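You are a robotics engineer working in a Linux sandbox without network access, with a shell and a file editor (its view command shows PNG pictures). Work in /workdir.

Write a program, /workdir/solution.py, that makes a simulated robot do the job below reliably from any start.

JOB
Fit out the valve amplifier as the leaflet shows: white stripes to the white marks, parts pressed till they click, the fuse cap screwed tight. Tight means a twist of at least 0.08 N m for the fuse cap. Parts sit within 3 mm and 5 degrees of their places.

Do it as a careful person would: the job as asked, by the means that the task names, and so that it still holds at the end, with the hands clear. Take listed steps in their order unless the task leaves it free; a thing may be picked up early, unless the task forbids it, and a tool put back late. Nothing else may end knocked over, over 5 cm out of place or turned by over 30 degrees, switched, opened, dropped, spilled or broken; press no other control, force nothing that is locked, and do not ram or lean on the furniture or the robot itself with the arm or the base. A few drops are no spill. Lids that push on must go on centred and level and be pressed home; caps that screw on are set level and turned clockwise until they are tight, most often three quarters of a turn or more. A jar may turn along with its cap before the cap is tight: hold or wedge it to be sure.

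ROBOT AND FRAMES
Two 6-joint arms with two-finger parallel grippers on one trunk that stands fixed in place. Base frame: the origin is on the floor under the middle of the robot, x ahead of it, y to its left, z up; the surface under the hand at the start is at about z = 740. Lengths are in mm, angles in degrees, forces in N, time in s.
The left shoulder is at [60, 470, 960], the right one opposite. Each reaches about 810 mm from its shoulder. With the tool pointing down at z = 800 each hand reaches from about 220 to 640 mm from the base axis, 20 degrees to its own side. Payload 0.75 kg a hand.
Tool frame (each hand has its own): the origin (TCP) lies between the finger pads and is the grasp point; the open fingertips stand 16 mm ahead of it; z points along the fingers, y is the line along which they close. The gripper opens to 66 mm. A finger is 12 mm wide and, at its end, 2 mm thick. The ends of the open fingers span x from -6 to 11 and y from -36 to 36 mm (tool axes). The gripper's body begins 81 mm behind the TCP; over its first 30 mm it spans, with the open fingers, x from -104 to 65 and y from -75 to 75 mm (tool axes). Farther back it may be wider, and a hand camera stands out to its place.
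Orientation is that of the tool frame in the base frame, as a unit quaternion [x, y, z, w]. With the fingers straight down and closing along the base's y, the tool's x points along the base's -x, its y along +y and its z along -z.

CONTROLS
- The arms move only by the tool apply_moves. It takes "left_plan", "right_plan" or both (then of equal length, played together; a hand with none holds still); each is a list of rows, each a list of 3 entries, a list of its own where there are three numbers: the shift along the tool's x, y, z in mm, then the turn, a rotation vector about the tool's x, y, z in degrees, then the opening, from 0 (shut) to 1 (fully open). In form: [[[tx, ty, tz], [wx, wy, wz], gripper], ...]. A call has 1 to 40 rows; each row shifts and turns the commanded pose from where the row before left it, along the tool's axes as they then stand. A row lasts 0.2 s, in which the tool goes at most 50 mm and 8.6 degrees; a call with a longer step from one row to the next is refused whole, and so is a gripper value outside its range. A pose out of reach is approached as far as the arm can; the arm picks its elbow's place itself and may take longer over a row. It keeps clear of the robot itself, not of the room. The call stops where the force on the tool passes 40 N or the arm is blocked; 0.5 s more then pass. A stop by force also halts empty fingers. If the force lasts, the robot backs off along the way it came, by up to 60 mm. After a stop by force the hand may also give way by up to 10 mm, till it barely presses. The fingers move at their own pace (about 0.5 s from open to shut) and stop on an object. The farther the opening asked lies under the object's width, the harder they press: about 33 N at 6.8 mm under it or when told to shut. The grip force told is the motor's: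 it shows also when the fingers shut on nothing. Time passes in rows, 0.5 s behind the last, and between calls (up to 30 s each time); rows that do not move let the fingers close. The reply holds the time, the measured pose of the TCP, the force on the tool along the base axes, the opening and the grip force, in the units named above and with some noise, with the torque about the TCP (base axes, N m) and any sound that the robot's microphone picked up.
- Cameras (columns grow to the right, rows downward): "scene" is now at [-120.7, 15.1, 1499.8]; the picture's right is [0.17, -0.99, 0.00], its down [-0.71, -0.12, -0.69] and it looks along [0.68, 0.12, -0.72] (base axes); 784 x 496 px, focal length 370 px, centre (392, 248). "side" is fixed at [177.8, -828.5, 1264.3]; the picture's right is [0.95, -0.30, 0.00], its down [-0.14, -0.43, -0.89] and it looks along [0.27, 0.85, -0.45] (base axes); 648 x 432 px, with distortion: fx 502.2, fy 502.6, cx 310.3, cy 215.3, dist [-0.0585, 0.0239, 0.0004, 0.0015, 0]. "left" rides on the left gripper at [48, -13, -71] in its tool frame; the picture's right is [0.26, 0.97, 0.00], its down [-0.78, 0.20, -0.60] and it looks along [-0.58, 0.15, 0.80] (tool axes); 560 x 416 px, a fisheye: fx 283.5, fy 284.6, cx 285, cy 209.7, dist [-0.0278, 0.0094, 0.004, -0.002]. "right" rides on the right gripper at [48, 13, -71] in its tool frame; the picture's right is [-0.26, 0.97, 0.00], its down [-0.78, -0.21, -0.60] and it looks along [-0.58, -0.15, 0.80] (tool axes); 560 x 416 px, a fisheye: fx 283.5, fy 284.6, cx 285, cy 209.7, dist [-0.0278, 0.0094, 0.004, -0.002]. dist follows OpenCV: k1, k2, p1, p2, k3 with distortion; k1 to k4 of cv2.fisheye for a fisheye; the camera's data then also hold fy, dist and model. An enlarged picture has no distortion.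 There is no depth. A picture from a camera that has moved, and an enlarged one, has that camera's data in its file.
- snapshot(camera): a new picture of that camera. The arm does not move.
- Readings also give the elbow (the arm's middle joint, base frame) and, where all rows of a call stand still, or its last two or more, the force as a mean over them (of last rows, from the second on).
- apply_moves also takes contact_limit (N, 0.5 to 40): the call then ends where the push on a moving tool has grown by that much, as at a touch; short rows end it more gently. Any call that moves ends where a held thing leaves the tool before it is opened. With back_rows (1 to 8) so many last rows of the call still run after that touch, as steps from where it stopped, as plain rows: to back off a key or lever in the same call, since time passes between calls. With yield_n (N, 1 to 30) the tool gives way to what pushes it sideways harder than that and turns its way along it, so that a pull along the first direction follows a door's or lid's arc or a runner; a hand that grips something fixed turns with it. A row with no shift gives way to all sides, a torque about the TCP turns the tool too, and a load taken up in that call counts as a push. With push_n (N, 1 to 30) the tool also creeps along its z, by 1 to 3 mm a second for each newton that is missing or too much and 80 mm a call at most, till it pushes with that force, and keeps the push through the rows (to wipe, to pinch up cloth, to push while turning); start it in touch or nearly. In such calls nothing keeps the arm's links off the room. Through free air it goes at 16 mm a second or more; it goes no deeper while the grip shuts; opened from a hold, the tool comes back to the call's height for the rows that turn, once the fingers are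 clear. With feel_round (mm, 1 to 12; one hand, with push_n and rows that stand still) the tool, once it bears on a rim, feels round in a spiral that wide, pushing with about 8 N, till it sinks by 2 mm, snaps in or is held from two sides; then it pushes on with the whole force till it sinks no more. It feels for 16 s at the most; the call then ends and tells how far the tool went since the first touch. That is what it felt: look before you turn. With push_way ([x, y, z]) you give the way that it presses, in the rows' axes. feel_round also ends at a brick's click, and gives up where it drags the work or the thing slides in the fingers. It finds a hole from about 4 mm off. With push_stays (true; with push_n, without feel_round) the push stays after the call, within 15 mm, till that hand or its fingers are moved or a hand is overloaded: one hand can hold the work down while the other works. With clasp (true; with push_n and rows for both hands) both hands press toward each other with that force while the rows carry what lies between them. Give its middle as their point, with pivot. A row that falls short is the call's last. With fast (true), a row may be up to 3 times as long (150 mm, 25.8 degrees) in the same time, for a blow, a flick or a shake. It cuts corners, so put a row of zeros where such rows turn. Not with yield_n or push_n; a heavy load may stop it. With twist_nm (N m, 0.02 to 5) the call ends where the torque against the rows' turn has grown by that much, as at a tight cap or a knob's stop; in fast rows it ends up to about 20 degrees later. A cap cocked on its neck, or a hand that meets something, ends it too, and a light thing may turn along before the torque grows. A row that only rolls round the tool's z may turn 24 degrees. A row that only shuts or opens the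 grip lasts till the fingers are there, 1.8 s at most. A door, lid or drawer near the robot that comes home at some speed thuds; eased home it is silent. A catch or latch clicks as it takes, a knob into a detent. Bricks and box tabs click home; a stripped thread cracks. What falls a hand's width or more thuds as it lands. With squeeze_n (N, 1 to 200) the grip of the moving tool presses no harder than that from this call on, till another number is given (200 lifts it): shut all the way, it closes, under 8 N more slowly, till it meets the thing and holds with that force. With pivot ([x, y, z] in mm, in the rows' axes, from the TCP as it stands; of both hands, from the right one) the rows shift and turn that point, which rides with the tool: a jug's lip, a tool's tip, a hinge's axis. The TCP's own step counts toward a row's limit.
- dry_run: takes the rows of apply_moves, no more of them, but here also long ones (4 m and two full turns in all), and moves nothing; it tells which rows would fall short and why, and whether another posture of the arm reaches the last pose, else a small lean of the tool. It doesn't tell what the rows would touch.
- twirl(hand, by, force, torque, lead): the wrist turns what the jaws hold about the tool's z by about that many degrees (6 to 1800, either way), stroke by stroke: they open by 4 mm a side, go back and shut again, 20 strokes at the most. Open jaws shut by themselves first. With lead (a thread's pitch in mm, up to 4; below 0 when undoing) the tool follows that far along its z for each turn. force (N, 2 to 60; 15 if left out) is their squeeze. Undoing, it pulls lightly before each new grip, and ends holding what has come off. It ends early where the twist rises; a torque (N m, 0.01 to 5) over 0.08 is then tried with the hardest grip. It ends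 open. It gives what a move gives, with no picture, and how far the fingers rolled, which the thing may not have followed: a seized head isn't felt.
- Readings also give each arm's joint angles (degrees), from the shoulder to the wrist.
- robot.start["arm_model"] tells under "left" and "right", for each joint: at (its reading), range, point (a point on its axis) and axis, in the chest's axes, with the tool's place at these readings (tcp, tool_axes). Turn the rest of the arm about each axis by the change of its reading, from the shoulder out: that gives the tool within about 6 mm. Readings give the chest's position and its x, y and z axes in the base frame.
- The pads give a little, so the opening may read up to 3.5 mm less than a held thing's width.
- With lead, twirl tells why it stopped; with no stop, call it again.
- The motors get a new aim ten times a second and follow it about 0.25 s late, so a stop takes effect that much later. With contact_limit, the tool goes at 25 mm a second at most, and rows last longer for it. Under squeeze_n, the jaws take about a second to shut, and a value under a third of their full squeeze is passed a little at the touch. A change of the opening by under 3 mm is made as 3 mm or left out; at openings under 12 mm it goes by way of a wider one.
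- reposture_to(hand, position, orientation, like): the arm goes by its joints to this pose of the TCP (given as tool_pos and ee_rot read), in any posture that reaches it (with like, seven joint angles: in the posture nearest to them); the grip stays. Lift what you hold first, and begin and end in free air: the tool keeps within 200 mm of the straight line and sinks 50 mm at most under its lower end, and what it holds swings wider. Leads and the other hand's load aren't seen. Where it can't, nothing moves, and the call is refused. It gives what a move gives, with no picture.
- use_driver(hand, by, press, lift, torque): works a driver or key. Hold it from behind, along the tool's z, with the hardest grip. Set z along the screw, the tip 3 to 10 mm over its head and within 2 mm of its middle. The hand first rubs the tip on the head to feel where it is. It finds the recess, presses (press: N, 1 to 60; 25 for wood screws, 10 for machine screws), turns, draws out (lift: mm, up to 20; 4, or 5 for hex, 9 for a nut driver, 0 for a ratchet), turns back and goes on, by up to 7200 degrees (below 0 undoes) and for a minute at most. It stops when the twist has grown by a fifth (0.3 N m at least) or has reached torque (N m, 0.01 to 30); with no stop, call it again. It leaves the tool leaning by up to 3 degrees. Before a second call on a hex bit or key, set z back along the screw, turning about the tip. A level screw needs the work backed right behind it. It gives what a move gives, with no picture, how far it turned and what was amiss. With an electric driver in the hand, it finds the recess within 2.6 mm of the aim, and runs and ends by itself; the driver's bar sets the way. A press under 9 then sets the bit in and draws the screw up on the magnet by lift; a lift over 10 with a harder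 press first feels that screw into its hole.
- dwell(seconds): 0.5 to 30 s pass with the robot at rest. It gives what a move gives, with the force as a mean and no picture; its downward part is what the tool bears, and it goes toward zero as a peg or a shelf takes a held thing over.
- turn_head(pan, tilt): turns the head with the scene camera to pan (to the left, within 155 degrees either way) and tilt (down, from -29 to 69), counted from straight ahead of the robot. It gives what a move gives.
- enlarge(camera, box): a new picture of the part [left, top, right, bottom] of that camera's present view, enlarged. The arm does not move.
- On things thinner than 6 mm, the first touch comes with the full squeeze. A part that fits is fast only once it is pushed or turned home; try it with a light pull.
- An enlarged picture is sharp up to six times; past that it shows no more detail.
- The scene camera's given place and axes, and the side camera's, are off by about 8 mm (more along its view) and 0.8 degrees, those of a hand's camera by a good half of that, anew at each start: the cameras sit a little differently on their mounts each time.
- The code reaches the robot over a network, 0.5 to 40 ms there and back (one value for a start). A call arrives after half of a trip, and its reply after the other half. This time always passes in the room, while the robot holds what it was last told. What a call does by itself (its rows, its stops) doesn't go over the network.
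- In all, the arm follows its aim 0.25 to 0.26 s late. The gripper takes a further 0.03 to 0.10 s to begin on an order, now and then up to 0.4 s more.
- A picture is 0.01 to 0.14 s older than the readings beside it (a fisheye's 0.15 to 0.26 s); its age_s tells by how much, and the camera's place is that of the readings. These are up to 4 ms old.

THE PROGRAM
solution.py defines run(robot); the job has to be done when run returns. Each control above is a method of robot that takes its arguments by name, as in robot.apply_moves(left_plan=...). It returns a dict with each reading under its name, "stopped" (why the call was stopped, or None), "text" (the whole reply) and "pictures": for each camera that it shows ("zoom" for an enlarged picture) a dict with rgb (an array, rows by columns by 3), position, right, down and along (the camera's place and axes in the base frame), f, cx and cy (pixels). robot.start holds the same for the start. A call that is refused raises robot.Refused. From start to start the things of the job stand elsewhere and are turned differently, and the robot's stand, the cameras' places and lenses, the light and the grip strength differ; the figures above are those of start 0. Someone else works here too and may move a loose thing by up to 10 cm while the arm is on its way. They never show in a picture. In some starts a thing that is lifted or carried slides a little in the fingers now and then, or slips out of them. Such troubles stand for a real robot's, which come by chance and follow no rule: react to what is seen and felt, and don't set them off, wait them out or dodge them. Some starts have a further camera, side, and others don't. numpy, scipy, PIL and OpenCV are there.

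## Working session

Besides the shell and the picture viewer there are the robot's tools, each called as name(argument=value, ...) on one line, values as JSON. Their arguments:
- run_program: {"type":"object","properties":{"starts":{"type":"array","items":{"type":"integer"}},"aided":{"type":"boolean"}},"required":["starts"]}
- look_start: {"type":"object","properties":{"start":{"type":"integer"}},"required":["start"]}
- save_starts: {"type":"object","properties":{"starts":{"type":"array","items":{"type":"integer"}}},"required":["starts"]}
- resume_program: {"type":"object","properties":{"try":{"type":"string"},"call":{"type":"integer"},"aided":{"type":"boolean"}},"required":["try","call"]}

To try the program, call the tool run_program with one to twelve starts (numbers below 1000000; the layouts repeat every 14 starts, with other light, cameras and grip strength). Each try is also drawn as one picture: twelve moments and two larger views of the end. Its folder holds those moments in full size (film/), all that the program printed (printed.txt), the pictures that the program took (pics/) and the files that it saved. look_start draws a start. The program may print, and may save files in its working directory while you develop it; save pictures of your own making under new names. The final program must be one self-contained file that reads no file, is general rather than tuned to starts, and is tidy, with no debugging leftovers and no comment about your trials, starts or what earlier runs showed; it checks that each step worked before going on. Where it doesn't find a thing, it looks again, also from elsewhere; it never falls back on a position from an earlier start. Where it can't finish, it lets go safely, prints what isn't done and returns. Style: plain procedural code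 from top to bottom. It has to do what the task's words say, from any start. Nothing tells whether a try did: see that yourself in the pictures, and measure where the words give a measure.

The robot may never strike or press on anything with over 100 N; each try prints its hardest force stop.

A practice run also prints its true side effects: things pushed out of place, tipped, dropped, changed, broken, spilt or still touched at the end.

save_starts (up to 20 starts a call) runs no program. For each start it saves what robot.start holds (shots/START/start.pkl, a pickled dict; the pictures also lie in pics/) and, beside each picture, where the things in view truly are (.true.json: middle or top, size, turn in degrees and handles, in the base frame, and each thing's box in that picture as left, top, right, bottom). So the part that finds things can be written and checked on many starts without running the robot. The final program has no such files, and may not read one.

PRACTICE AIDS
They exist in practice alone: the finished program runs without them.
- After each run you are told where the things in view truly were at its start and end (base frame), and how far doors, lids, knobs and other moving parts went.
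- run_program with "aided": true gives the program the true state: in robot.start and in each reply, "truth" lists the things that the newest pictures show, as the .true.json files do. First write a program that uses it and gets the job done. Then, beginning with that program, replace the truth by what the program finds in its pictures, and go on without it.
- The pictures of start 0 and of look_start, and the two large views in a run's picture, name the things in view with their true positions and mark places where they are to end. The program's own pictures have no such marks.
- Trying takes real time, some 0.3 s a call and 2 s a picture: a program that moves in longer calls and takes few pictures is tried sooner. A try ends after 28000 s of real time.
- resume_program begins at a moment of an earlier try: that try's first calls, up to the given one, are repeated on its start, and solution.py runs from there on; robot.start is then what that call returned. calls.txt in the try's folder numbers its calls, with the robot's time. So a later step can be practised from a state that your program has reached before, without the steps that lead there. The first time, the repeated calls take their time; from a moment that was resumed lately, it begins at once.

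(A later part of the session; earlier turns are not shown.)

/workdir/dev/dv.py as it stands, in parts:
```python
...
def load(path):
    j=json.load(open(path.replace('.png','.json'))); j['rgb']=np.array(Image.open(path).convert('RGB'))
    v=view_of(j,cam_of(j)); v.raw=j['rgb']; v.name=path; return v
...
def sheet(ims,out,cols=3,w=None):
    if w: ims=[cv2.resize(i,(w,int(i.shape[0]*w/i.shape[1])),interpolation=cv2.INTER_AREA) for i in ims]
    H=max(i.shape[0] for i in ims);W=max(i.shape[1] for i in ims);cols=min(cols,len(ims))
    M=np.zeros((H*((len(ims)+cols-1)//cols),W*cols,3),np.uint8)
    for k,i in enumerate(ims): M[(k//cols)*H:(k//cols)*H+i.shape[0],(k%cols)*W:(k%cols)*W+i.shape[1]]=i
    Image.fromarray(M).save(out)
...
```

```bash
cd /workdir; cat src/60_plan.py dev/x0.py dev/x1.py dev/all.py dev/dv.py; cat /tmp/t14.py; cat /tmp/t10.py
```

```text
# ---------------------------------------------------------------------------------------------
# Choosing grasps. A grasp is the tool's pose in a part's frame, with the pads on the part's axis
# at some height, tilted from "straight down the axis" about the line along which they close.
# ---------------------------------------------------------------------------------------------
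# For each kind: the height of the grasp that fits it, and the heights at which it may be picked up.
GRIPS = {LARGE: (62, (36, 30, 43, 11, 50, 62)), BROWN: (57, (34, 28, 41, 11, 50, 60)),
         SMALL: (43, (23, 28, 9, 34, 41)), CAPACITOR: (47, (22, 15, 29, 37, 46)), SCREEN: (62, (38, 32, 44, 22, 54)),
         GREY_KNOB: (12.5, ()), BLACK_KNOB: (12.5, ()), CAP: (15, ()), COVER: (40, ()), FUSE: (31, ())}
SPINS = {COVER: (0, 180), **{kind: range(0, 360, 30) for kind in (CAPACITOR, SCREEN, CAP, FUSE)}}


def width_at(kind, height):
    return 2 * np.interp(height, *np.array(kind.profile).T[::-1])


def grasps(heights, tilts, turns, depths=(8,)):
    """Rows of height, tilt, turn and depth (of the part's axis along the tool's z), and their poses."""
    poses = (np.array([shift(z=h) for h in heights])[:, None, None, None]
             @ np.array([rz(turn) for turn in turns])[:, None]
             @ np.array([ry(tilt) @ DOWN for tilt in tilts])[:, None, None]
             @ np.array([shift(-PAD_X, 0, -depth) for depth in depths]))
    return np.array(list(itertools.product(heights, tilts, turns, depths)), float), poses.reshape(-1, 4, 4)


def pose_costs(hand, poses, width, ways):
    """The cost of working at each of the tool's poses, which it comes to and leaves by the ways (shifts)."""
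    q = posture(hand, poses)
    cost = strain(q)
    for way in ways:
        far = posture(hand, way(poses), 2)
        cost[~(np.abs(far - q).max(-1) < 60)] = np.inf
    able = np.isfinite(cost)
    if able.any():
        cost[able] += crowding(clearance(carry(poses[able], hand_points(hand, width))))
    return cost


def lifted(height):
    return lambda poses: shift(z=height) @ poses


def backed(distance):
    return lambda poses: poses @ shift(z=-distance)


def seat_costs(hand, job, holds):
    """The cost of fitting a job's part with each of the grasps."""
    width = width_at(job.kind, GRIPS[job.kind][0]) + 7
    tilt = atan2(holds[:, 2, 0], -holds[:, 2, 2])
    cost = pose_costs(hand, world.chassis @ job.seat @ holds, width, [lifted(job.travel + 25)])
    return cost + (tilt / 18) ** 2 + np.maximum(tilt, 0) / 10 + np.where(np.abs(tilt) > 42, np.inf, 0)


def seat_grasps(hand, job):
    """The grasps with which a hand can fit a job's part, and their costs, cheapest first."""
    tilts = [0] if job.kind is CAP else range(-36, 37, 6)
    _, holds = grasps([GRIPS[job.kind][0]], tilts, (90, 270) if job.kind is COVER else range(0, 360, 15))
    cost = seat_costs(hand, job, holds)
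    order = np.argsort(cost)[:(cost < 15).sum()]
    return holds[order], cost[order]


def spun(kind, holds):
    """For each grasp, all that are as good as it on a part that looks the same when turned."""
    return np.array([rz(spin) for spin in SPINS.get(kind, [0])]) @ holds[:, None]


def pick_costs(hand, part, holds, width):
    poses = part.pose @ holds
    moves = np.nan_to_num(np.abs(posture(hand, poses) - joints(hand)).max(-1))
    return pose_costs(hand, poses, width, [backed(25), lifted(30)]) + moves / 250


def cheapest(options):
    return min((option for option in options if option.cost < 40), key=lambda option: option.cost, default=None)


def pick_option(hand, part, holds, extra, width, rooms=(12, 7), **more):
    """The best of the grasps (which cost so much extra) for picking a part up, and how far to open."""
    options = []
    for k, room in enumerate(rooms if len(holds) else ()):
        opening = min(width + room, OPENING)
        cost = pick_costs(hand, part, holds, opening) + extra + 0.7 * k
        options.append(Record(hand=hand, hold=holds[cost.argmin()], cost=cost.min(), opening=opening, width=width, **more))
    return options


def picks_to_fit(hand, job, part, seats):
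    """Picks of a standing part after which the same hand can fit it."""
    holds, cost = seats
    holds = spun(part.kind, holds[:80])
    return pick_option(hand, part, holds.reshape(-1, 4, 4), np.repeat(cost[:80], holds.shape[1]),
                       width_at(part.kind, GRIPS[part.kind][0]), fits=True)


def picks_from_above(hand, part, tilts):
    """Picks of a standing part that is to be set down elsewhere."""
    height = GRIPS[part.kind][0]
    rows, holds = grasps([height], tilts, (90, 270) if part.kind is COVER else range(0, 360, 15))
    extra = np.array([0.5 * list(tilts).index(tilt) for tilt in rows[:, 1]])
    return pick_option(hand, part, holds, extra, width_at(part.kind, height), fits=False)


def picks_across(hand, part):
    """Picks of a long part across its body, which leave its top free for the other hand."""
    up = heading(part.pose[2, :3])
    tilts = [s * tilt for tilt in (40, 50, 60, 70, 80, 90, 100, 110, 120, 130, 140) for s in (-1, 1)]
    turns = [up + side + flip for side in range(-40, 41, 8) for flip in (0, 180)]
    options = []
    for rank, height in enumerate(GRIPS[part.kind][1]):
        rows, holds = grasps([height], tilts, turns if part.stance == "lying" else range(0, 360, 20), (6, 10, 13))
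        poses = part.pose @ holds
        tilt, slope = np.abs(rows[:, 1]), 90 - acos(np.abs(poses[:, 2, 1]))
        extra = (((tilt - 95) / 30) ** 2 + 4 * (tilt < 75) + (slope / 22) ** 2 + np.interp(rows[:, 3], (6, 10, 13), (0, 0.4, 2))
                 + (0, 0.3, 0.6, 2.5, 4, 5)[rank])
        downward = poses[:, 2, 2] < -0.3
        options += pick_option(hand, part, holds[downward], extra[downward], width_at(part.kind, height), fits=False)
    return options


ORIENTATIONS = np.array([frame((0, 0, 0), R) for R in Rotation.random(1500, random_state=1).as_matrix()])


def hands_apart(giver, relative, way_in, opening):
    """The least gap between the hands while one comes to a pose in the other's frame and the other backs off."""
    width = arms[giver].width
    taker = hand_points(OTHER[giver], opening)
    coming = np.array([shift(*way_in * d) @ relative for d in (0, 20, 45)])
    staying = np.array([shift(z=d) @ relative for d in (0, 20, 45)])
    return min(gap(carry(coming, taker), hand_solids(giver, np.eye(4), width)).min(),
               gap(carry(staying, taker), hand_solids(giver, np.eye(4), width + 12)).min())


def meeting(giver, relative, way_in, target):
    """The best pose of the giver's tool for a handover after which the other arm goes to a posture."""
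    taker, load = OTHER[giver], arms[giver].load
    middle = middle_of(load.kind, load.pose)
    places = np.array([shift(x, y, z) for x in (330, 420) for y in (-60, 40, 140) for z in (1010, 1090)])
    poses = (places[:, None] @ ORIENTATIONS @ shift(*-middle)).reshape(-1, 4, 4)
    poses = poses[np.isfinite(strain(posture(giver, poses)))]
    cost = 0
    for hand, here, off, near in ((giver, poses, poses @ shift(z=-60), joints(giver)),
                                  (taker, poses @ relative, poses @ shift(*way_in * 55) @ relative, target)):
        q, far = posture(hand, here), posture(hand, off)
        cost = cost + strain(q) + strain(far) + np.nan_to_num((np.abs(q - near) + 3 * np.abs(q - far)).max(-1)) / 120
    for i in np.argsort(cost)[:min(25, (cost < 12).sum())]:
        a, b = posture(giver, poses[i]), posture(taker, poses[i] @ relative)
        points = [arm_points(giver, a, arms[giver].width, load), arm_points(taker, b, OPENING)]
        if (min(clearance(p[None] - 25 * Z)[0] for p in points) >= 20 and min(p[:, 0].min() for p in points) > 60
                and gap(points[0], forearm_solids(taker, b)) > 30 and gap(points[1], forearm_solids(giver, a)) > 30):
            return poses[i], cost[i]
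    return None, np.inf


def plan_handover(giver, job):
    """The best way to pass the held part into a grasp with which the other hand can fit it."""
    taker, load = OTHER[giver], arms[giver].load
    width = width_at(job.kind, GRIPS[job.kind][0])
    opening, way_in, options = min(width + 14, OPENING), load.pose[:3, 2], []
    for hold, seat_cost in zip(*seat_grasps(taker, job)):
        if options and (len(options) > 7 or seat_cost > cheapest(options).cost - 1):
            break
        variants = [(hands_apart(giver, load.pose @ variant, way_in, opening), variant)
                    for variant in spun(job.kind, hold[None])[0]]
        for room, variant in sorted(variants, key=lambda pair: -pair[0])[:3]:
            if room > 1.5:
                pose, cost = meeting(giver, load.pose @ variant, way_in, posture(taker, world.chassis @ job.seat @ hold))
                if pose is not None:
                    options.append(Record(pose=pose, hold=variant, opening=opening, width=width,
                                          cost=seat_cost + cost + crowding(room)))
    return cheapest(options)

import pickle,time,os,sys
from PIL import Image
np.set_printoptions(precision=2, suppress=True, linewidth=200)
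def d6(T): return np.r_[T[:3,3],turn_of(T)]
world=Record()
LOG=[]
def begin(robot):
    state.robot,state.heard=robot,[]
    state.lenses=robot.start['pictures']
    for h in HANDS:
        arms[h]=Record(offsets=np.zeros(7),mount=MOUNT[h],trim=np.zeros((2,6)),way=np.zeros(6),opening=OPENING)
    note(robot.start)
    for h in HANDS: reset_aim(h)
    state.sightings,state.calibration=[],np.zeros(29)
def aimed(h,p,tilt=0,roll=0,az=None,side=0):
    if az is None: az=heading(np.array(p)-SHOULDER[h])
    return shift(*p)@rz(az)@ry(-tilt)@rx(side)@DOWN@rz(roll)
def post(h,T):
    return next((q for q in postures(h,T) if q[4]>10),None)
def jgo(h,T,rest=2):
    q=post(h,T); follow({h:paced(h,[joints(h),q])},rest); say(h,T)
def say(h,T,tag=''):
    r=state.reading; e=tool(h)
    print(tag,h,T[:3,3],'err',e[:3,3]-T[:3,3],turn_of(e@inv(T)),'F',r[h+'_wrist_force'],'w',r[h+'_gripper_width'],'t',r['time'],r['stopped'] or '')
_follow=follow
def follow(paths,rest=1):
    b={h:(joints(h),arms[h].trim.copy()) for h in paths}; _follow(paths,rest)
    for h in paths: LOG.append((h,b[h][0],paths[h][-1],joints(h),arms[h].way.copy(),b[h][1],rest))
def save(): pickle.dump(LOG,open('log.pkl','wb'))
def park():
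    follow({h:paced(h,[joints(h),post(h,aimed(h,[300,-SIDE[h]*400,1030]))]) for h in HANDS})
def find_chassis(view):
    r,g,b=view.rgb.transpose(2,0,1)
    red=((r>1.7*g)&(r>1.7*b)&(r>70)&(g<1.35*b+8)).astype(np.uint8)
    n,lab,st,_=cv2.connectedComponentsWithStats(cv2.morphologyEx(red,cv2.MORPH_OPEN,np.ones((3,3))))
    px=np.argwhere(lab==1+st[1:,4].argmax())[:,::-1]
    (x,y),(w,l),a=cv2.minAreaRect(on_level(view,px,DECK)[:,:2].astype(np.float32))
    res=[]
    for k in range(4):
        T=shift(x+15,y,DECK)@rz(a+90*k); res.append(fit([view],chassis_outline,T,freedom(T,(10,10,0),(0,0,2)),4,2))
    print([round(r.score,2) for r in res])
    r=max(res,key=lambda r:r.support)
    return r.pose
def calibrate():
    park(); note(state.robot.turn_head(pan=2,tilt=47))
    state.head=told_pose(state.robot.snapshot(camera='scene')['pictures']['scene'])
    sv=look('scene',np.array([(x,y,DECK) for x in (360,740) for y in (-150,250)]))
    state.first_chassis=world.chassis=find_chassis(sv); print('chassis',d6(world.chassis))
    for h in HANDS:
        for w in (66,30):
            grip(h,w); v=look(h,carry(tool(h),[(10,-48,16),(10,48,16),(-20,0,-20),(22,0,16)])); v.covers=[]
            rows=finger_edges(arms[h].width)
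            s=camera_sighting(v,lambda e:rows,tool(h),4.5,.4,8); print(h,'fingers',s.score,d6(inv(MOUNT[h])@s.camera))
            state.sightings.append((h,None,s)); solve_calibration()
        grip(h,66)
        for tilt,roll,side,far in ((25,0,0,170),(25,130,0,190),(50,20,25,190),(15,-130,0,190),(40,-30,-30,150)):
            c=world.chassis[:3,3]+[-30,-SIDE[h]*30,0]
            T=aimed(h,c,tilt,roll,None,side)@shift(-25,0,-far)
            while post(h,T) is None: T[:3,3]-=10*unit(T[:3,3]-SHOULDER[h])*[1,1,0]
            jgo(h,T); v=look(h,carry(world.chassis,CHASSIS_SOLIDS[0].points*[1,1,0]))
            s=camera_sighting(v,chassis_outline,world.chassis,8,2.5,6)
            if s.score>.45: state.sightings.append((h,arms[h].motors,s))
            print('  ',round(s.score,2),round(s.support),solve_calibration())
        park()
    for h in HANDS: print(h,arms[h].offsets,d6(inv(MOUNT[h])@arms[h].mount))
    s=camera_sighting(sv,chassis_outline,world.chassis,8,.7,4); old=state.head; state.head=world.chassis@s.camera
    print('chassis',d6(world.chassis),'head',s.score,d6(inv(old)@state.head))
PICS=[]
def keep(v,tag): PICS.append(dict(tag=tag,rgb=v.raw,camera=v.camera,f=v.f,cx=v.centre[0]+.5,cy=v.centre[1]+.5,covers=v.covers,tools={h:(tool(h),arms[h].width) for h in HANDS}))
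_vo=view_of
def view_of(p,c):
    v=_vo(p,c); v.raw=p['rgb']; return v
def run(robot):
    import builtins,io,contextlib
    buf=io.StringIO()
    with contextlib.redirect_stdout(buf):
        begin(robot)
        calibrate(); LOG.clear()
        truth=robot.snapshot(camera='scene')['truth']
        for xs in ((260,540),(510,810)):
            for ys in ((190,540),(-120,230),(-430,-80)):
                keep(look('scene',np.array([(x,y,760) for x in xs for y in ys])),('tile',xs,ys))
        rng=np.random.default_rng(int(truth[0]['centre'][0]))
        things=truth if isinstance(truth,list) else truth['things']
        for h in HANDS:
            for t in things:
                c=np.array(t['centre'])
                if 'chassis' in t['name'] or (c[1]>60)!=(h=='left'): continue
                roll=rng.uniform(-70,70)
                T=next((T for a in range(0,70,5) for T in [aimed(h,c,a,roll*(a<25))@shift(-12,0,-80)] if post(h,T) is not None),None)
                if T is None: continue
                T[2,3]=max(T[2,3],850)
                if post(h,T) is None: continue
                up=lambda T:next((q for z in (60,40,20,0) for q in [post(h,shift(z=z)@T)] if q is not None),joints(h))
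                for hh in HANDS: arms[hh].trim[:]=0
                follow({h:paced(h,[joints(h),up(tool(h)),up(T),post(h,T)])},2)
                keep(look(h,ball(c,max(t['size'])/2+25)),('part',h,t))
            follow({h:paced(h,[joints(h),up(tool(h))])}); park()
        def rnd(h):
            while 1:
                T=aimed(h,[rng.uniform(250,700),-SIDE[h]*rng.uniform(230,450),rng.uniform(920,1000)],rng.uniform(-20,70),rng.uniform(-160,160),None,rng.uniform(-40,40))
                q=post(h,T)
                if q is not None and abs(q[3])<120 and abs(links(h,q)[4][1,3])>200: return q
        LOG.clear()
        for i in range(4):
            for h in HANDS: arms[h].trim[:]=0
            follow({h:paced(h,[joints(h),rnd(h)]) for h in HANDS},2)
            for k in range(3):
                for h in HANDS: arms[h].trim[:]=0
                follow({h:paced(h,[joints(h),np.clip(joints(h)+rng.choice([-1,1],6)*rng.uniform(1,2,6),LOWEST+5,HIGHEST-5)],8,1) for h in HANDS},1)
        save()
        pickle.dump(dict(pics=PICS,truth=things,arms=arms,chassis=world.chassis,head=state.head,sightings=state.sightings),open('data.pkl','wb'))
    open('out.txt','w').write(buf.getvalue())
import glob as _g
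for _f in sorted(_g.glob('/workdir/src/*.py')): exec(compile(open(_f).read(),_f,'exec'))
exec(open('/workdir/dev/dv.py').read())
def rpose(h,r): return frame(r[h+'_tool_pos'], Rotation.from_quat(r[h+'_ee_rot']).as_matrix())
def rjoints(h,r): return np.delete(np.array(r[h+'_joint angles'],float),2)
def logview(e):
    v=view_of(e[3],cam_of(e[3])); v.raw=e[3]['rgb']; return v
import json, pickle, glob, os, time, sys
from PIL import Image
np.set_printoptions(precision=2, suppress=True, linewidth=200)
def cam_of(j): 
    C=np.array([j['right'],j['down'],j['along']]).T; u,_,vt=np.linalg.svd(C); return frame(j['position'],u@vt)
def load(path):
    j=json.load(open(path.replace('.png','.json'))); j['rgb']=np.array(Image.open(path).convert('RGB'))
    v=view_of(j,cam_of(j)); v.raw=j['rgb']; v.name=path; return v
def draw(view,items,scale=1,label=None):
    im=np.ascontiguousarray(getattr(view,'raw',view.rgb).astype(np.uint8))
    if scale!=1: im=cv2.resize(im,None,fx=scale,fy=scale,interpolation=cv2.INTER_CUBIC)
    for outline,T,col in items:
        t=trace(view,outline,T,np.zeros((1,6)))
        for p in (t.pixels+0.5)*scale-0.5: cv2.circle(im,(int(p[0]*16),int(p[1]*16)),int(14),col,-1,cv2.LINE_AA,4)
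    if label: cv2.putText(im,label,(4,14),0,0.45,(255,255,0),1,cv2.LINE_AA)
    return im
def sheet(ims,out,cols=3,w=None):
    if w: ims=[cv2.resize(i,(w,int(i.shape[0]*w/i.shape[1])),interpolation=cv2.INTER_AREA) for i in ims]
    H=max(i.shape[0] for i in ims);W=max(i.shape[1] for i in ims);cols=min(cols,len(ims))
    M=np.zeros((H*((len(ims)+cols-1)//cols),W*cols,3),np.uint8)
    for k,i in enumerate(ims): M[(k//cols)*H:(k//cols)*H+i.shape[0],(k%cols)*W:(k%cols)*W+i.shape[1]]=i
    Image.fromarray(M).save(out)
def d6(T): return np.r_[T[:3,3],turn_of(T)]
def unfish(path,f=298.8,c=(291.2,256.8),size=(560,560)):
    j=json.load(open(path.replace('.png','.json'))); rgb=np.array(Image.open(path).convert('RGB'))
    K=np.array([[j['f'],0,j['cx']-.5],[0,j['fy'],j['cy']-.5],[0,0,1]]); P=np.array([[f,0,c[0]-.5],[0,f,c[1]-.5],[0,0,1]])
    m=cv2.fisheye.initUndistortRectifyMap(K,np.array(j['dist'][:4]),np.eye(3),P,size,cv2.CV_32FC1)
    j.update(rgb=cv2.remap(rgb,*m,cv2.INTER_CUBIC,borderMode=cv2.BORDER_REPLICATE),f=f,cx=c[0],cy=c[1]); v=view_of(j,cam_of(j)); v.raw=j['rgb']; return v
def plot(series,w=460,h=230,title='',lim=None):
    im=np.full((h,w,3),255,np.uint8); cols=[(0,0,200),(200,0,0),(0,140,0),(180,120,0),(150,0,150),(0,140,140)]
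    xs=np.concatenate([s[0] for s in series]); ys=np.concatenate([s[1] for s in series])
    x0,x1=xs.min(),xs.max(); y0,y1=lim or (ys.min(),ys.max())
    f=lambda x,y:(int(30+(x-x0)/(x1-x0+1e-9)*(w-40)),int(h-10-(y-y0)/(y1-y0+1e-9)*(h-25)))
    st=10**np.floor(np.log10((y1-y0)/2+1e-9)); st*= 2 if (y1-y0)/st>10 else 1
    for y in np.arange(np.ceil(y0/st),np.floor(y1/st)+1)*st:
        cv2.line(im,f(x0,y),f(x1,y),(120,120,120) if abs(y)<1e-9 else (220,220,220)); cv2.putText(im,'%g'%round(y,3),(0,f(x0,y)[1]+3),0,.33,(0,0,0))
    for s,c in zip(series,cols*3):
        p=[f(x,y) for x,y in zip(*s[:2])]
        if len(s)<3: cv2.polylines(im,[np.array(p)],False,c,1,cv2.LINE_AA)
        for a in p: cv2.circle(im,a,1,c,-1)
    cv2.putText(im,title,(40,11),0,.4,(0,0,0)); return im
def fineq(h,r):
    q=rjoints(h,r); q0=q.copy()
    f=lambda q:np.r_[(forward(h,q)[:3,3]-r[h+'_tool_pos'])/.1,(links(h,q)[2][:3,3]-r[h+'_elbow'])/.15,(q-q0)/.04,turn_of(inv(rpose(h,r))@forward(h,q))/.06]
    J=np.array([(f(q+e*.01)-f(q))/.01 for e in np.eye(6)]).T
    return q-np.linalg.lstsq(J,f(q),rcond=None)[0]

def dataset(s):
    D=pickle.load(open(glob.glob('/workdir/runs/01[23]_start%d/data.pkl'%s)[0],'rb'))
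    D['chassis']=shift(z=3)@D['chassis']
    def mk(p):
        p['camera']=shift(z=3)@p['camera']; p['covers']=placed(shift(z=3),p['covers'])
        v=view_of(p,p['camera']); v.raw=p['rgb']; v.covers=p['covers']; v.tag=p['tag']; v.tools=p['tools']; return v
    D['tiles']=[mk(p) for p in D['pics'] if p['tag'][0]=='tile']
    D['near']=[mk(p) for p in D['pics'] if p['tag'][0]=='part']
    ch=[t for t in D['truth'] if 'chassis' in t['name']][0]
    D['ch']=ch
    return D

KN={'large valve':LARGE,'brown-based valve':BROWN,'small valve':SMALL,'valve screen':SCREEN,'capacitor':CAPACITOR,'grey knob':GREY_KNOB,'black knob':BLACK_KNOB,'fuse cap':CAP,'fuse':FUSE,'transformer cover':COVER}
def truth_in(D):
    ch=D['ch']; Tt=shift(*ch['centre'][:2],DECK)@rz(ch['yaw']); M=D['chassis']@inv(Tt)
    return [(KN[t['name']],carry(M,t['centre']),t) for t in D['truth'] if t['name'] in KN]
exec(open('dev/all.py').read())
R=pickle.load(open('/tmp/near.pkl','rb'))
for h in HANDS: arms[h]=Record(offsets=np.zeros(7),motors=HOME[h],width=66,load=None)
NK={k.name:k for k in KN.values()}
def setup(s):
    W=pickle.load(open('/tmp/sv%d.pkl'%s,'rb')); world.chassis=W['chassis']; world.trays=W['trays']; world.fitted=[]; world.backdrop=[]
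    world.tray_solids=sum([placed(T,TRAY_SOLIDS+[drum(r,0,h,(x,y)) for x,y,r,_,h in st]) for T,st in zip(W['trays'],(STANDS,FUSE_STAND))],[])
    world.loose=[Record(kind=NK[n],stance=st,pose=shift(z=-d[2])@T) for s2,i,n,st,T,sc,e,d in R if s2==s]
if __name__=='__main__':
  for s in range(14,28):
    setup(s); t=time.time(); line=''
    world.chassis=shift(-200)@world.chassis
    for p in world.loose:
        if p.kind in LONG:
            map_room(p); h='left' if p.pose[1,3]>50 else 'right'
            o=cheapest(picks_across(h,p))
            if o is None: line+=' %s NONE'%p.kind.name[:3]; continue
            T=p.pose@o.hold; c=clearance(carry(T[None],hand_points(h,o.opening)))[0]
            line+=' %s %.1f'%(p.kind.name[:3],o.cost)+('[z%d t%d s%d c%.0f]'%(carry(o.hold,(PAD_X,0,8))[2],acos(-o.hold[2,2]),90-acos(abs(T[2,1])),c) if o.cost>3 else '')
    print(s,'%.0fs'%(time.time()-t),line)
exec(open('dev/all.py').read())
from multiprocessing import Pool
ALL=[COVER,FUSE,CAP,CAPACITOR,CAPACITOR,SMALL,SMALL,BROWN,SCREEN,SCREEN,LARGE,LARGE,BLACK_KNOB,GREY_KNOB,GREY_KNOB]
def one(s):
    D=dataset(s); t=time.time(); state.first_chassis=world.chassis=D['chassis']
    for v in D['tiles']: v.covers=v.covers+placed(D['chassis'],CHASSIS_SOLIDS)
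    p=plan_view(D['tiles'],(240,-470),(820,570)); tr=truth_in(D); find_trays(p)
    parts=find_parts(p,ALL); line='%d %.0fs '%(s,time.time()-t); ims=[]
    for r in parts:
        kind=r.kind; d=min(norm((c-carry(r.pose,Z*(kind.height-kind.pins)/2))[:2]) for k,c,_ in tr if k is kind)
        line+=' %s%s%d%s'%(kind.name[:2],r.stance[0],r.score*100,'(!%d)'%d if d>7 else '')
    p.free=None; im=np.rot90(draw(p,[(r.kind.outline,r.pose,(255,255,0)) for r in parts]+[(lambda e,st=st:tray_edges(st),T,(255,0,0)) for T,st in zip(world.trays,(STANDS,FUSE_STAND))]))
    Image.fromarray(im).save('/tmp/sv%d.png'%s)
    pickle.dump(dict(parts=[(r.kind.name,r.stance,r.pose,r.score) for r in parts],trays=world.trays,chassis=world.chassis),open('/tmp/sv%d.pkl'%s,'wb'))
    return line+' n=%d'%len(parts)
if __name__=='__main__':
    cv2.setNumThreads(1)
    for l in Pool(2).map(one,[int(a) for a in sys.argv[1:]] or range(14,28)): print(l)
```

View /workdir/start0/pics/000_scene.png

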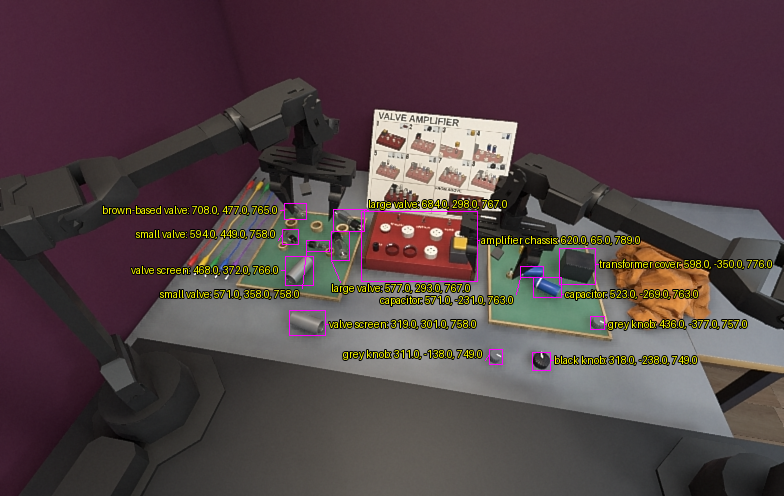

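```bash
cd /workdir; export OMP_NUM_THREADS=1 OPENBLAS_NUM_THREADS=1; ls /tmp/*.pkl /tmp/sv*.png view | head -80; time python /tmp/t10.py; python -c "
exec(open('dev/all.py').read())
ims=[np.array(Image.open('/tmp/sv%d.png'%s)) for s in range(14,28)]
sheet(ims[:8],'view/a.png',2,900); sheet(ims[8:],'view/b.png',2,900)"
```

```text
/tmp/ba1.pkl
/tmp/c1.pkl
/tmp/near.pkl
/tmp/sv14.pkl
/tmp/sv14.png
/tmp/sv15.pkl
/tmp/sv15.png
/tmp/sv16.pkl
/tmp/sv16.png
/tmp/sv17.pkl
/tmp/sv17.png
/tmp/sv18.pkl
/tmp/sv18.png
/tmp/sv19.pkl
/tmp/sv19.png
/tmp/sv20.pkl
/tmp/sv20.png
/tmp/sv21.pkl
/tmp/sv21.png
/tmp/sv22.pkl
/tmp/sv22.png
/tmp/sv23.pkl
/tmp/sv23.png
/tmp/sv24.pkl
/tmp/sv24.png
/tmp/sv25.pkl
/tmp/sv25.png
/tmp/sv26.pkl
/tmp/sv26.png
/tmp/sv27.pkl
/tmp/sv27.png

view:
a.png
all0.png
all1.png
b.png
c.png
c0.png
c12.png
c8.png
14 13s  trs83 cal88 cal77 fus83 bls73 brl57(!9) lal52 lal50 scl57 scl54 sml68 sml50 grs74 grs65 fus64 n=15
15 13s  trs82 cal89 cal70 fus82 bls82 brl56 lal54 lal42 scl64 scl59 sml63 sml57 grs77 grs75 fus61 n=15
16 13s  trs83 cal73 cal72 fus86 bls77 brl46(!19) lal60 lal51 scl76 scl57 sml63 sml63 grs69 grs66 fus59 n=15
17 13s  trs76 cal79 cal72 fus66 bls79 brs51 lal58 lal55 scl85 scl74 sml68 sml21(!18) grs77 grs72 fus55 n=15
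18 13s  trs86 cal81 cal71 fus87 bls80 brl72 lal58 lal55 scl72 scs58 sml60 sml43 grs76 grs71 fus63 n=15
19 13s  trs82 cal87 cal44 fus85 bls78 brl50 lal50 scl62 scl60 sml62 sml55 grs76 grs69 fus60 n=14
20 12s  trs81 cal79 cal75 fus83 bls79 brl45 lal51 lal47 scl79 scl44 sml63 sml62 grs73 grs65 fus62 n=15
21 12s  trs78 cal89 cal76 fus84 bls75 brl56(!19) lal55 lal45 scl70 scl63 sml61 sml54 grs73 grs64 fus62 n=15
22 11s  trs81 cal69 fus85 bls76 brl55 lal58 lal55 scl59 scl52 sml55 sml49 grs70 grs64 fus59 n=14
23 12s  trs80 cal82 cal67 fus85 bls80 brl46 lal67 lal65(!19) scl57 scl56 sml69 sml56 grs76 grs73 fus61 n=15
24 13s  trs79 cal69(!7) cal49 fus88 bls81 brl64(!10) lal64 lal55 scl69 scl64 sml68(!20) sml64 grs78 grs76 fus60 n=15
25 12s  trs82 cal79 cal63 fus86 bls71 brl50 lal55 lal47 scl73 scl52 sml56 sml54 grs72 grs72 fus59 n=15
26 11s  trs83 cal77 cal69 fus85 bls75 brl56 lal51 lal45 scl76 scl30(!9) sml53 sml53 grs76 grs62 fus57 n=15
27 12s  trs85 cal88 cal80 fus84 bls81 brl44 lal67 lal64 scl80 scl72 sml66 sml59 grs75 grs67 fus62 n=15
real	1m44.869s
user	3m3.433s
sys	0m1.940s
```

View /workdir/view/a.png

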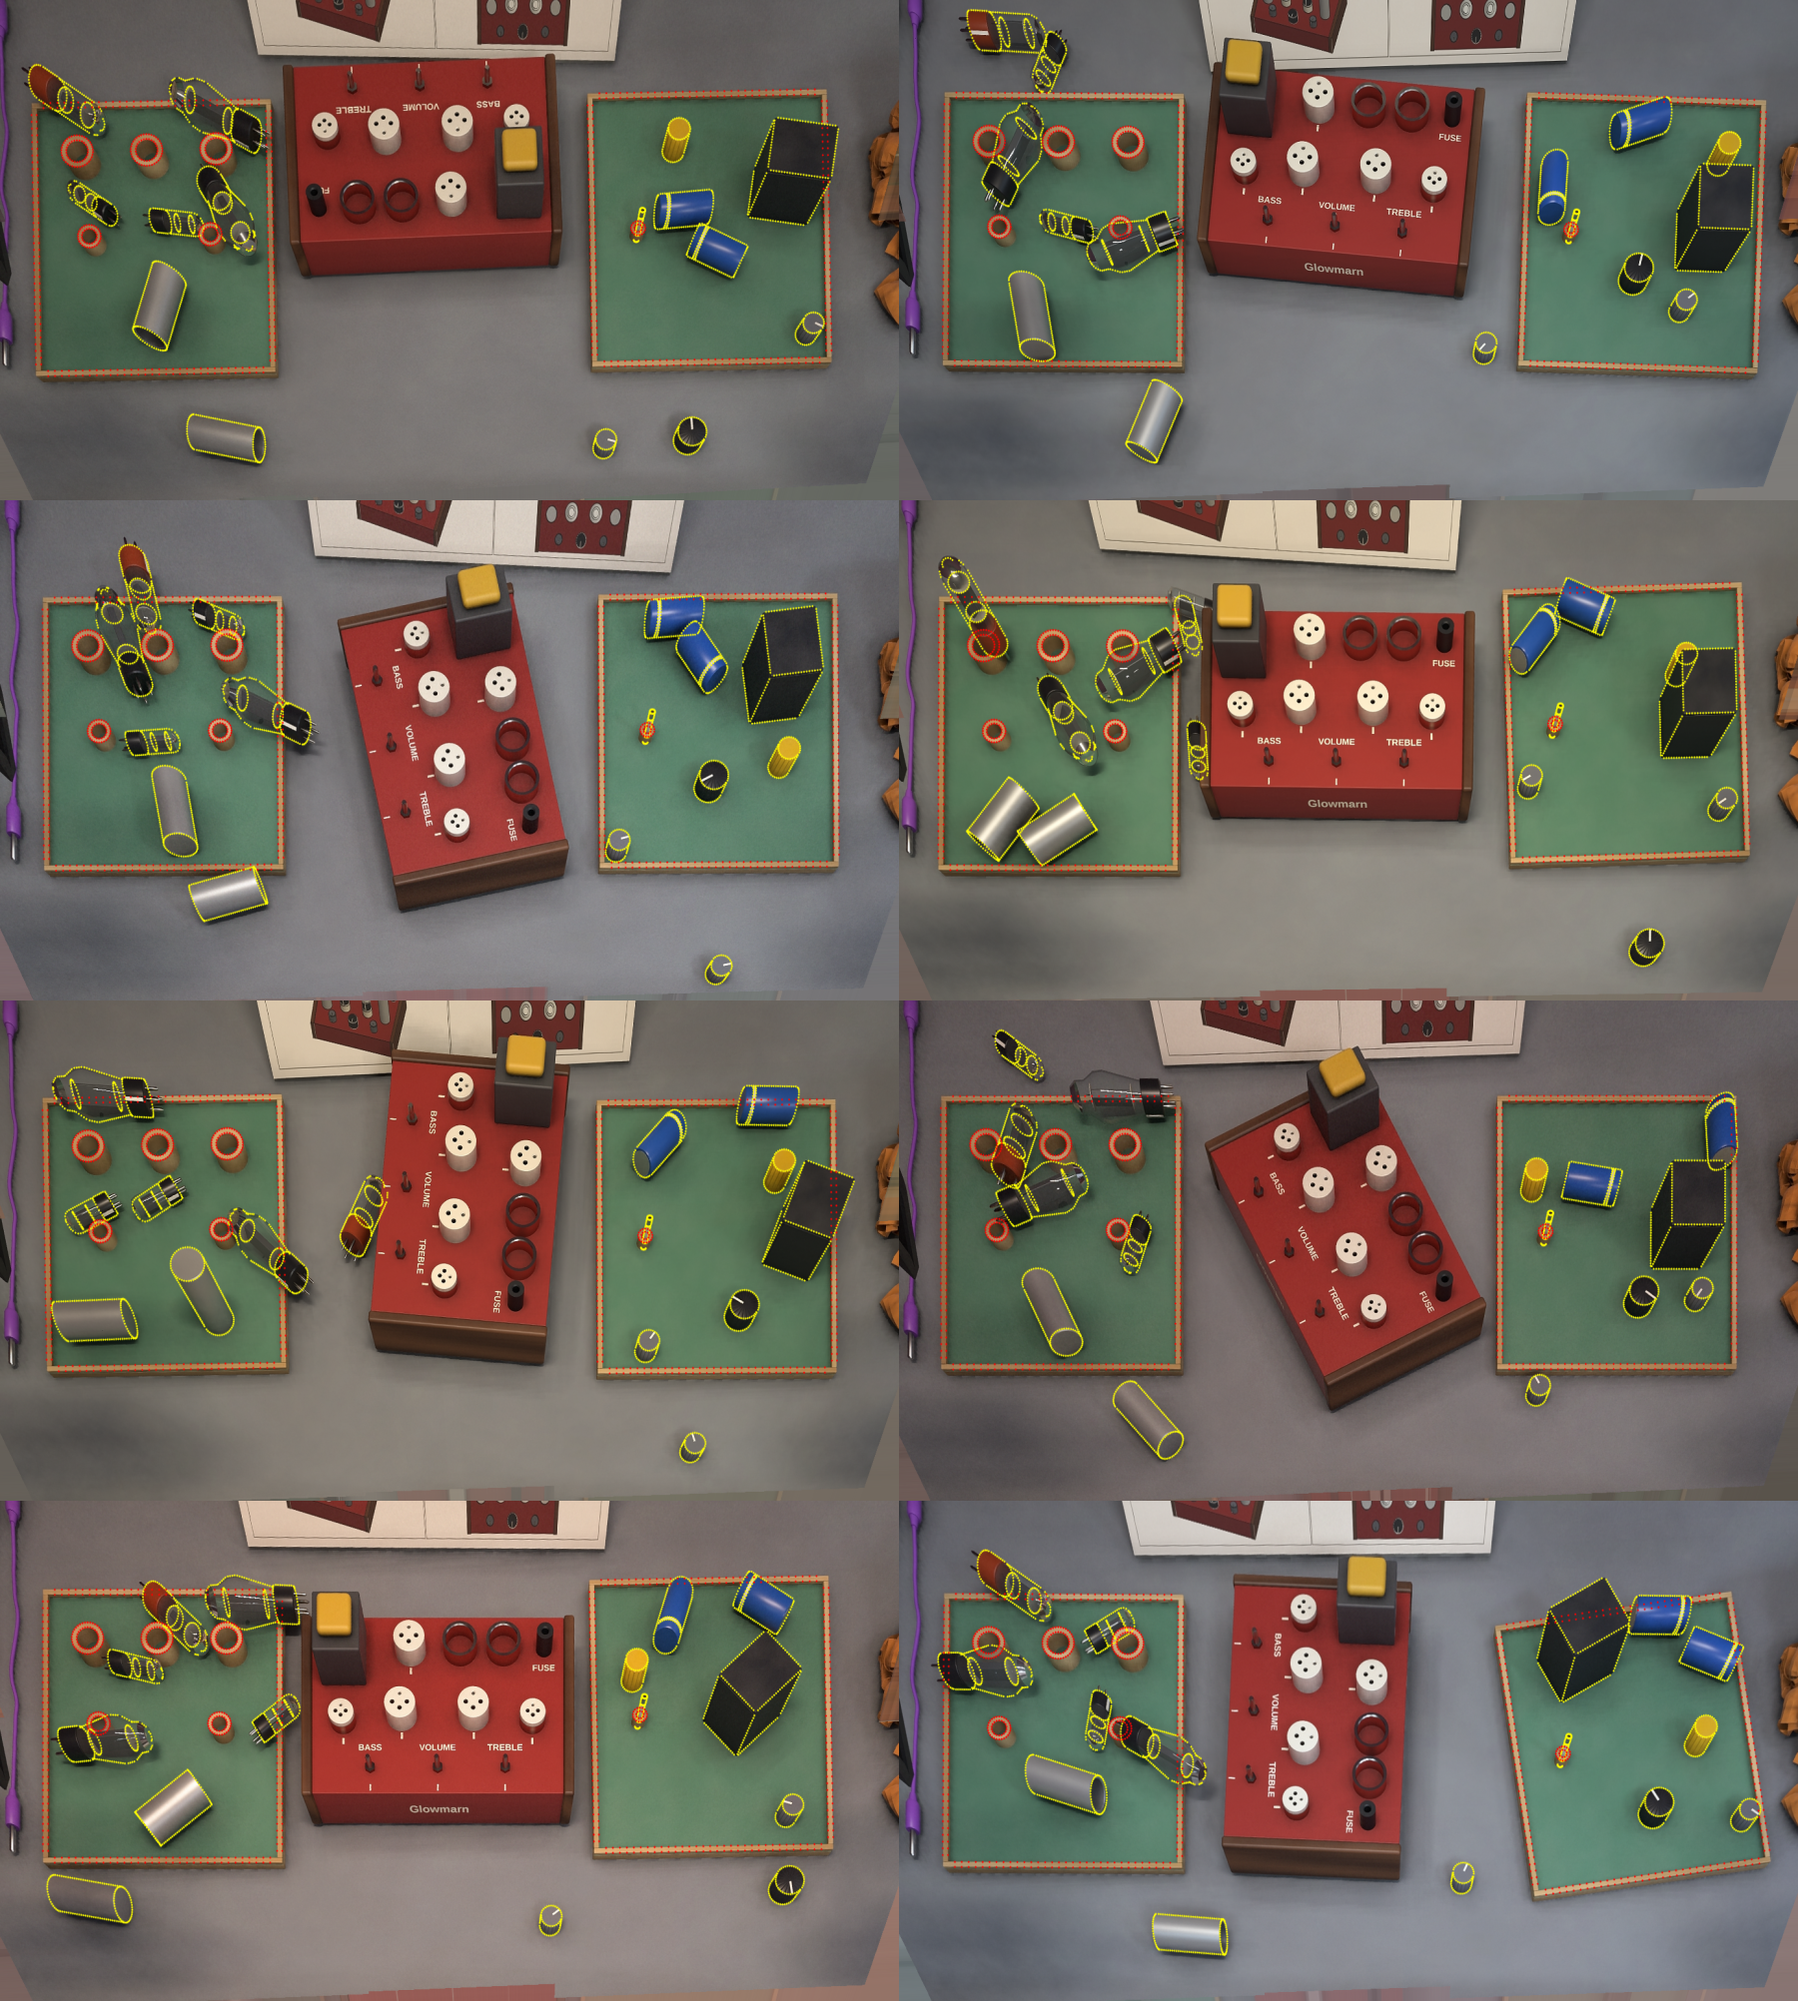

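View /workdir/view/b.png

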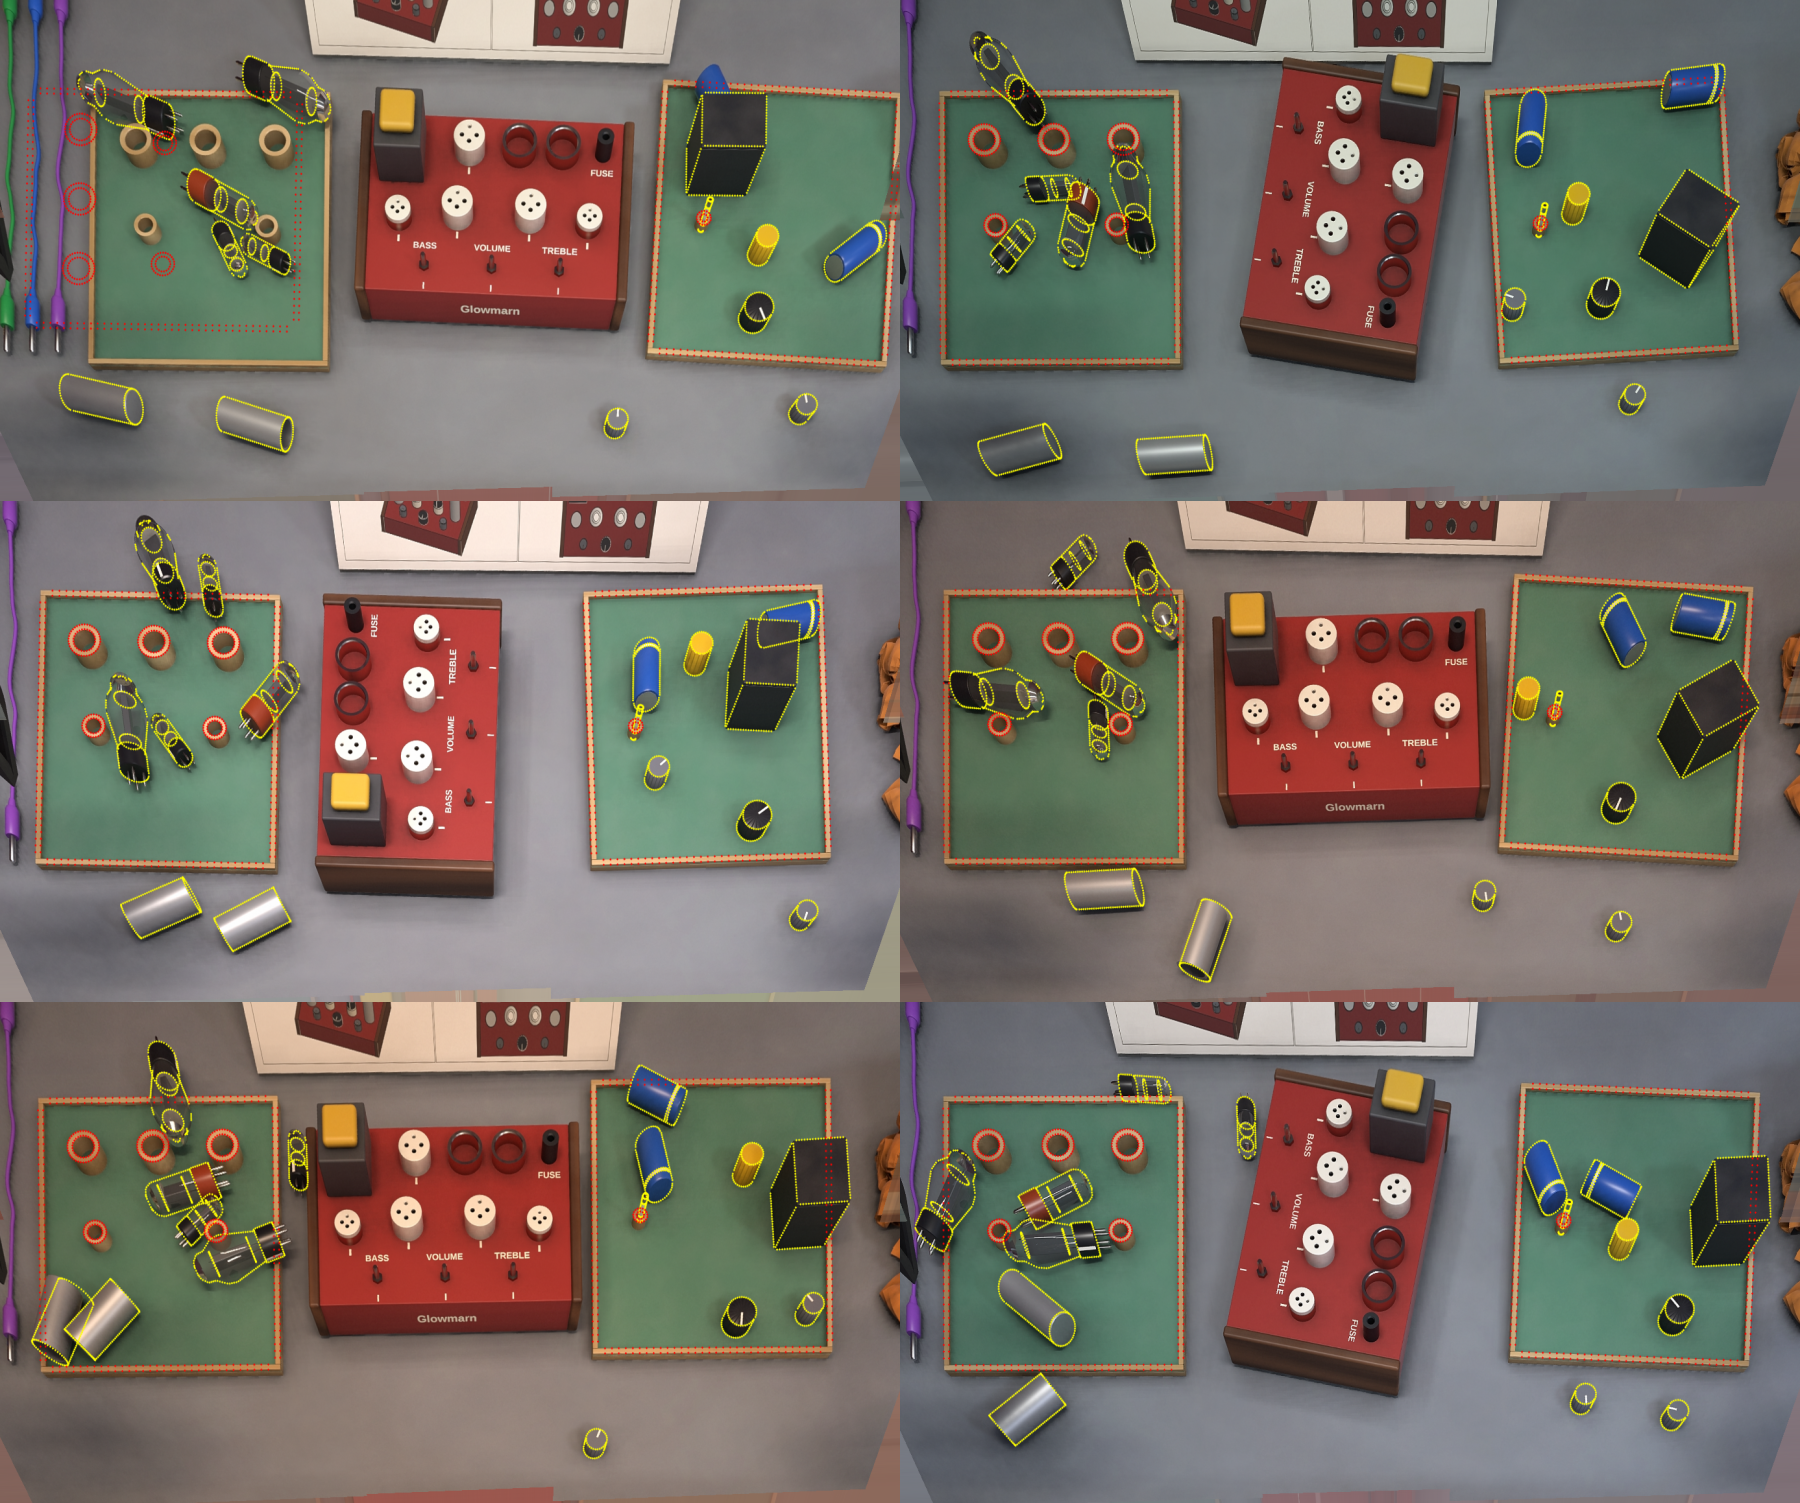

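```bash
cd /workdir; df -h /workdir | tail -1; free -m; ls runs runs/013_start21 | head -40; ls runs/013_start21/pics | head; head -8 runs/013_start21/calls.txt | cut -c1-200; du -sh runs; python - <<'E'
import json
j=json.load(open('shots/0/pics/000_scene.true.json')) if __import__('os').path.exists('shots/0/pics/000_scene.true.json') else None
print(json.dumps(j)[:1500])
E
```

```text
/dev/vda        252G  2.4G   79G   3% /
               total        used        free      shared  buff/cache   available
Mem:            3984         306        3751          13         100        3678
Swap:              0           0           0
runs:
002_start0
003_start0
004_start12
005_start6
006_start9
007_start0
007_start12
007_start8
008_start0
008_start8
009_start8
010_start12
011_start12
012_start14
012_start15
012_start16
012_start17
012_start18
012_start19
012_start20
013_start21
013_start22
013_start23
013_start24
013_start25
013_start26
013_start27

runs/013_start21:
calls.txt
data.pkl
film
film.png
log.pkl
out.txt
pics
printed.txt
solution.py
000_left.json
000_left.png
000_right.json
000_right.png
000_scene.json
000_scene.png
000_side.json
000_side.png
006_scene.json
006_scene.png
1 0.8 s reposture_to
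2 1.5 s reposture_to
3 4.2 s apply_moves
4 5.3 s turn_head
5 5.3 s snapshot
6 5.4 s enlarge
7 7.6 s apply_moves
8 7.6 s enlarge
852M	runs
{"time_s": 0.0, "things": [{"name": "amplifier chassis", "centre": [620.0, 65.0, 789.0], "size": [304.0, 200.0, 98.0], "yaw": 91.0, "tilt": 0, "foot_top_z": [740.0, 838.0], "box": [361, 211, 477, 281]}, {"name": "fuse", "centre": [555.0, -180.0, 764.0], "size": [6.0, 6.0, 32.0], "yaw": -90.0, "tilt": 0, "foot_top_z": [748.0, 780.0]}, {"name": "transformer cover", "centre": [598.0, -350.0, 776.0], "size": [58.0, 70.0, 56.0], "yaw": 171.0, "tilt": 0, "foot_top_z": [748.0, 804.0], "box": [559, 248, 595, 284]}, {"name": "large valve", "centre": [577.0, 293.0, 767.0], "size": [42.0, 42.0, 114.0], "yaw": 38.0, "tilt": 84, "foot_top_z": [740.0, 794.0], "box": [331, 231, 349, 260]}, {"name": "large valve", "centre": [684.0, 298.0, 767.0], "size": [42.0, 42.0, 114.0], "yaw": -158.0, "tilt": 84, "foot_top_z": [739.0, 795.0], "box": [333, 209, 364, 231]}, {"name": "brown-based valve", "centre": [708.0, 477.0, 765.0], "size": [30.0, 30.0, 93.0], "yaw": 171.0, "tilt": 97, "foot_top_z": [742.0, 789.0], "box": [284, 203, 306, 219]}, {"name": "small valve", "centre": [571.0, 358.0, 758.0], "size": [21.0, 21.0, 66.0], "yaw": -146.0, "tilt": 91, "foot_top_z": [748.0, 769.0], "box": [306, 240, 329, 251]}, {"name": "small valve", "centre": [594.0, 449.0, 758.0], "size": [21.0, 21.0, 66.0], "yaw": -35.0, "tilt": 91, "foot_top_z": [745.0, 772.0], "box": [282, 229, 298, 244]}, {"name": "valve screen", "centre": [468.0, 372.0, 766.0], "size": [36.0, 36.0, 76.0], "yaw": -107.0, "tilt": 90, "foot_top_
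```

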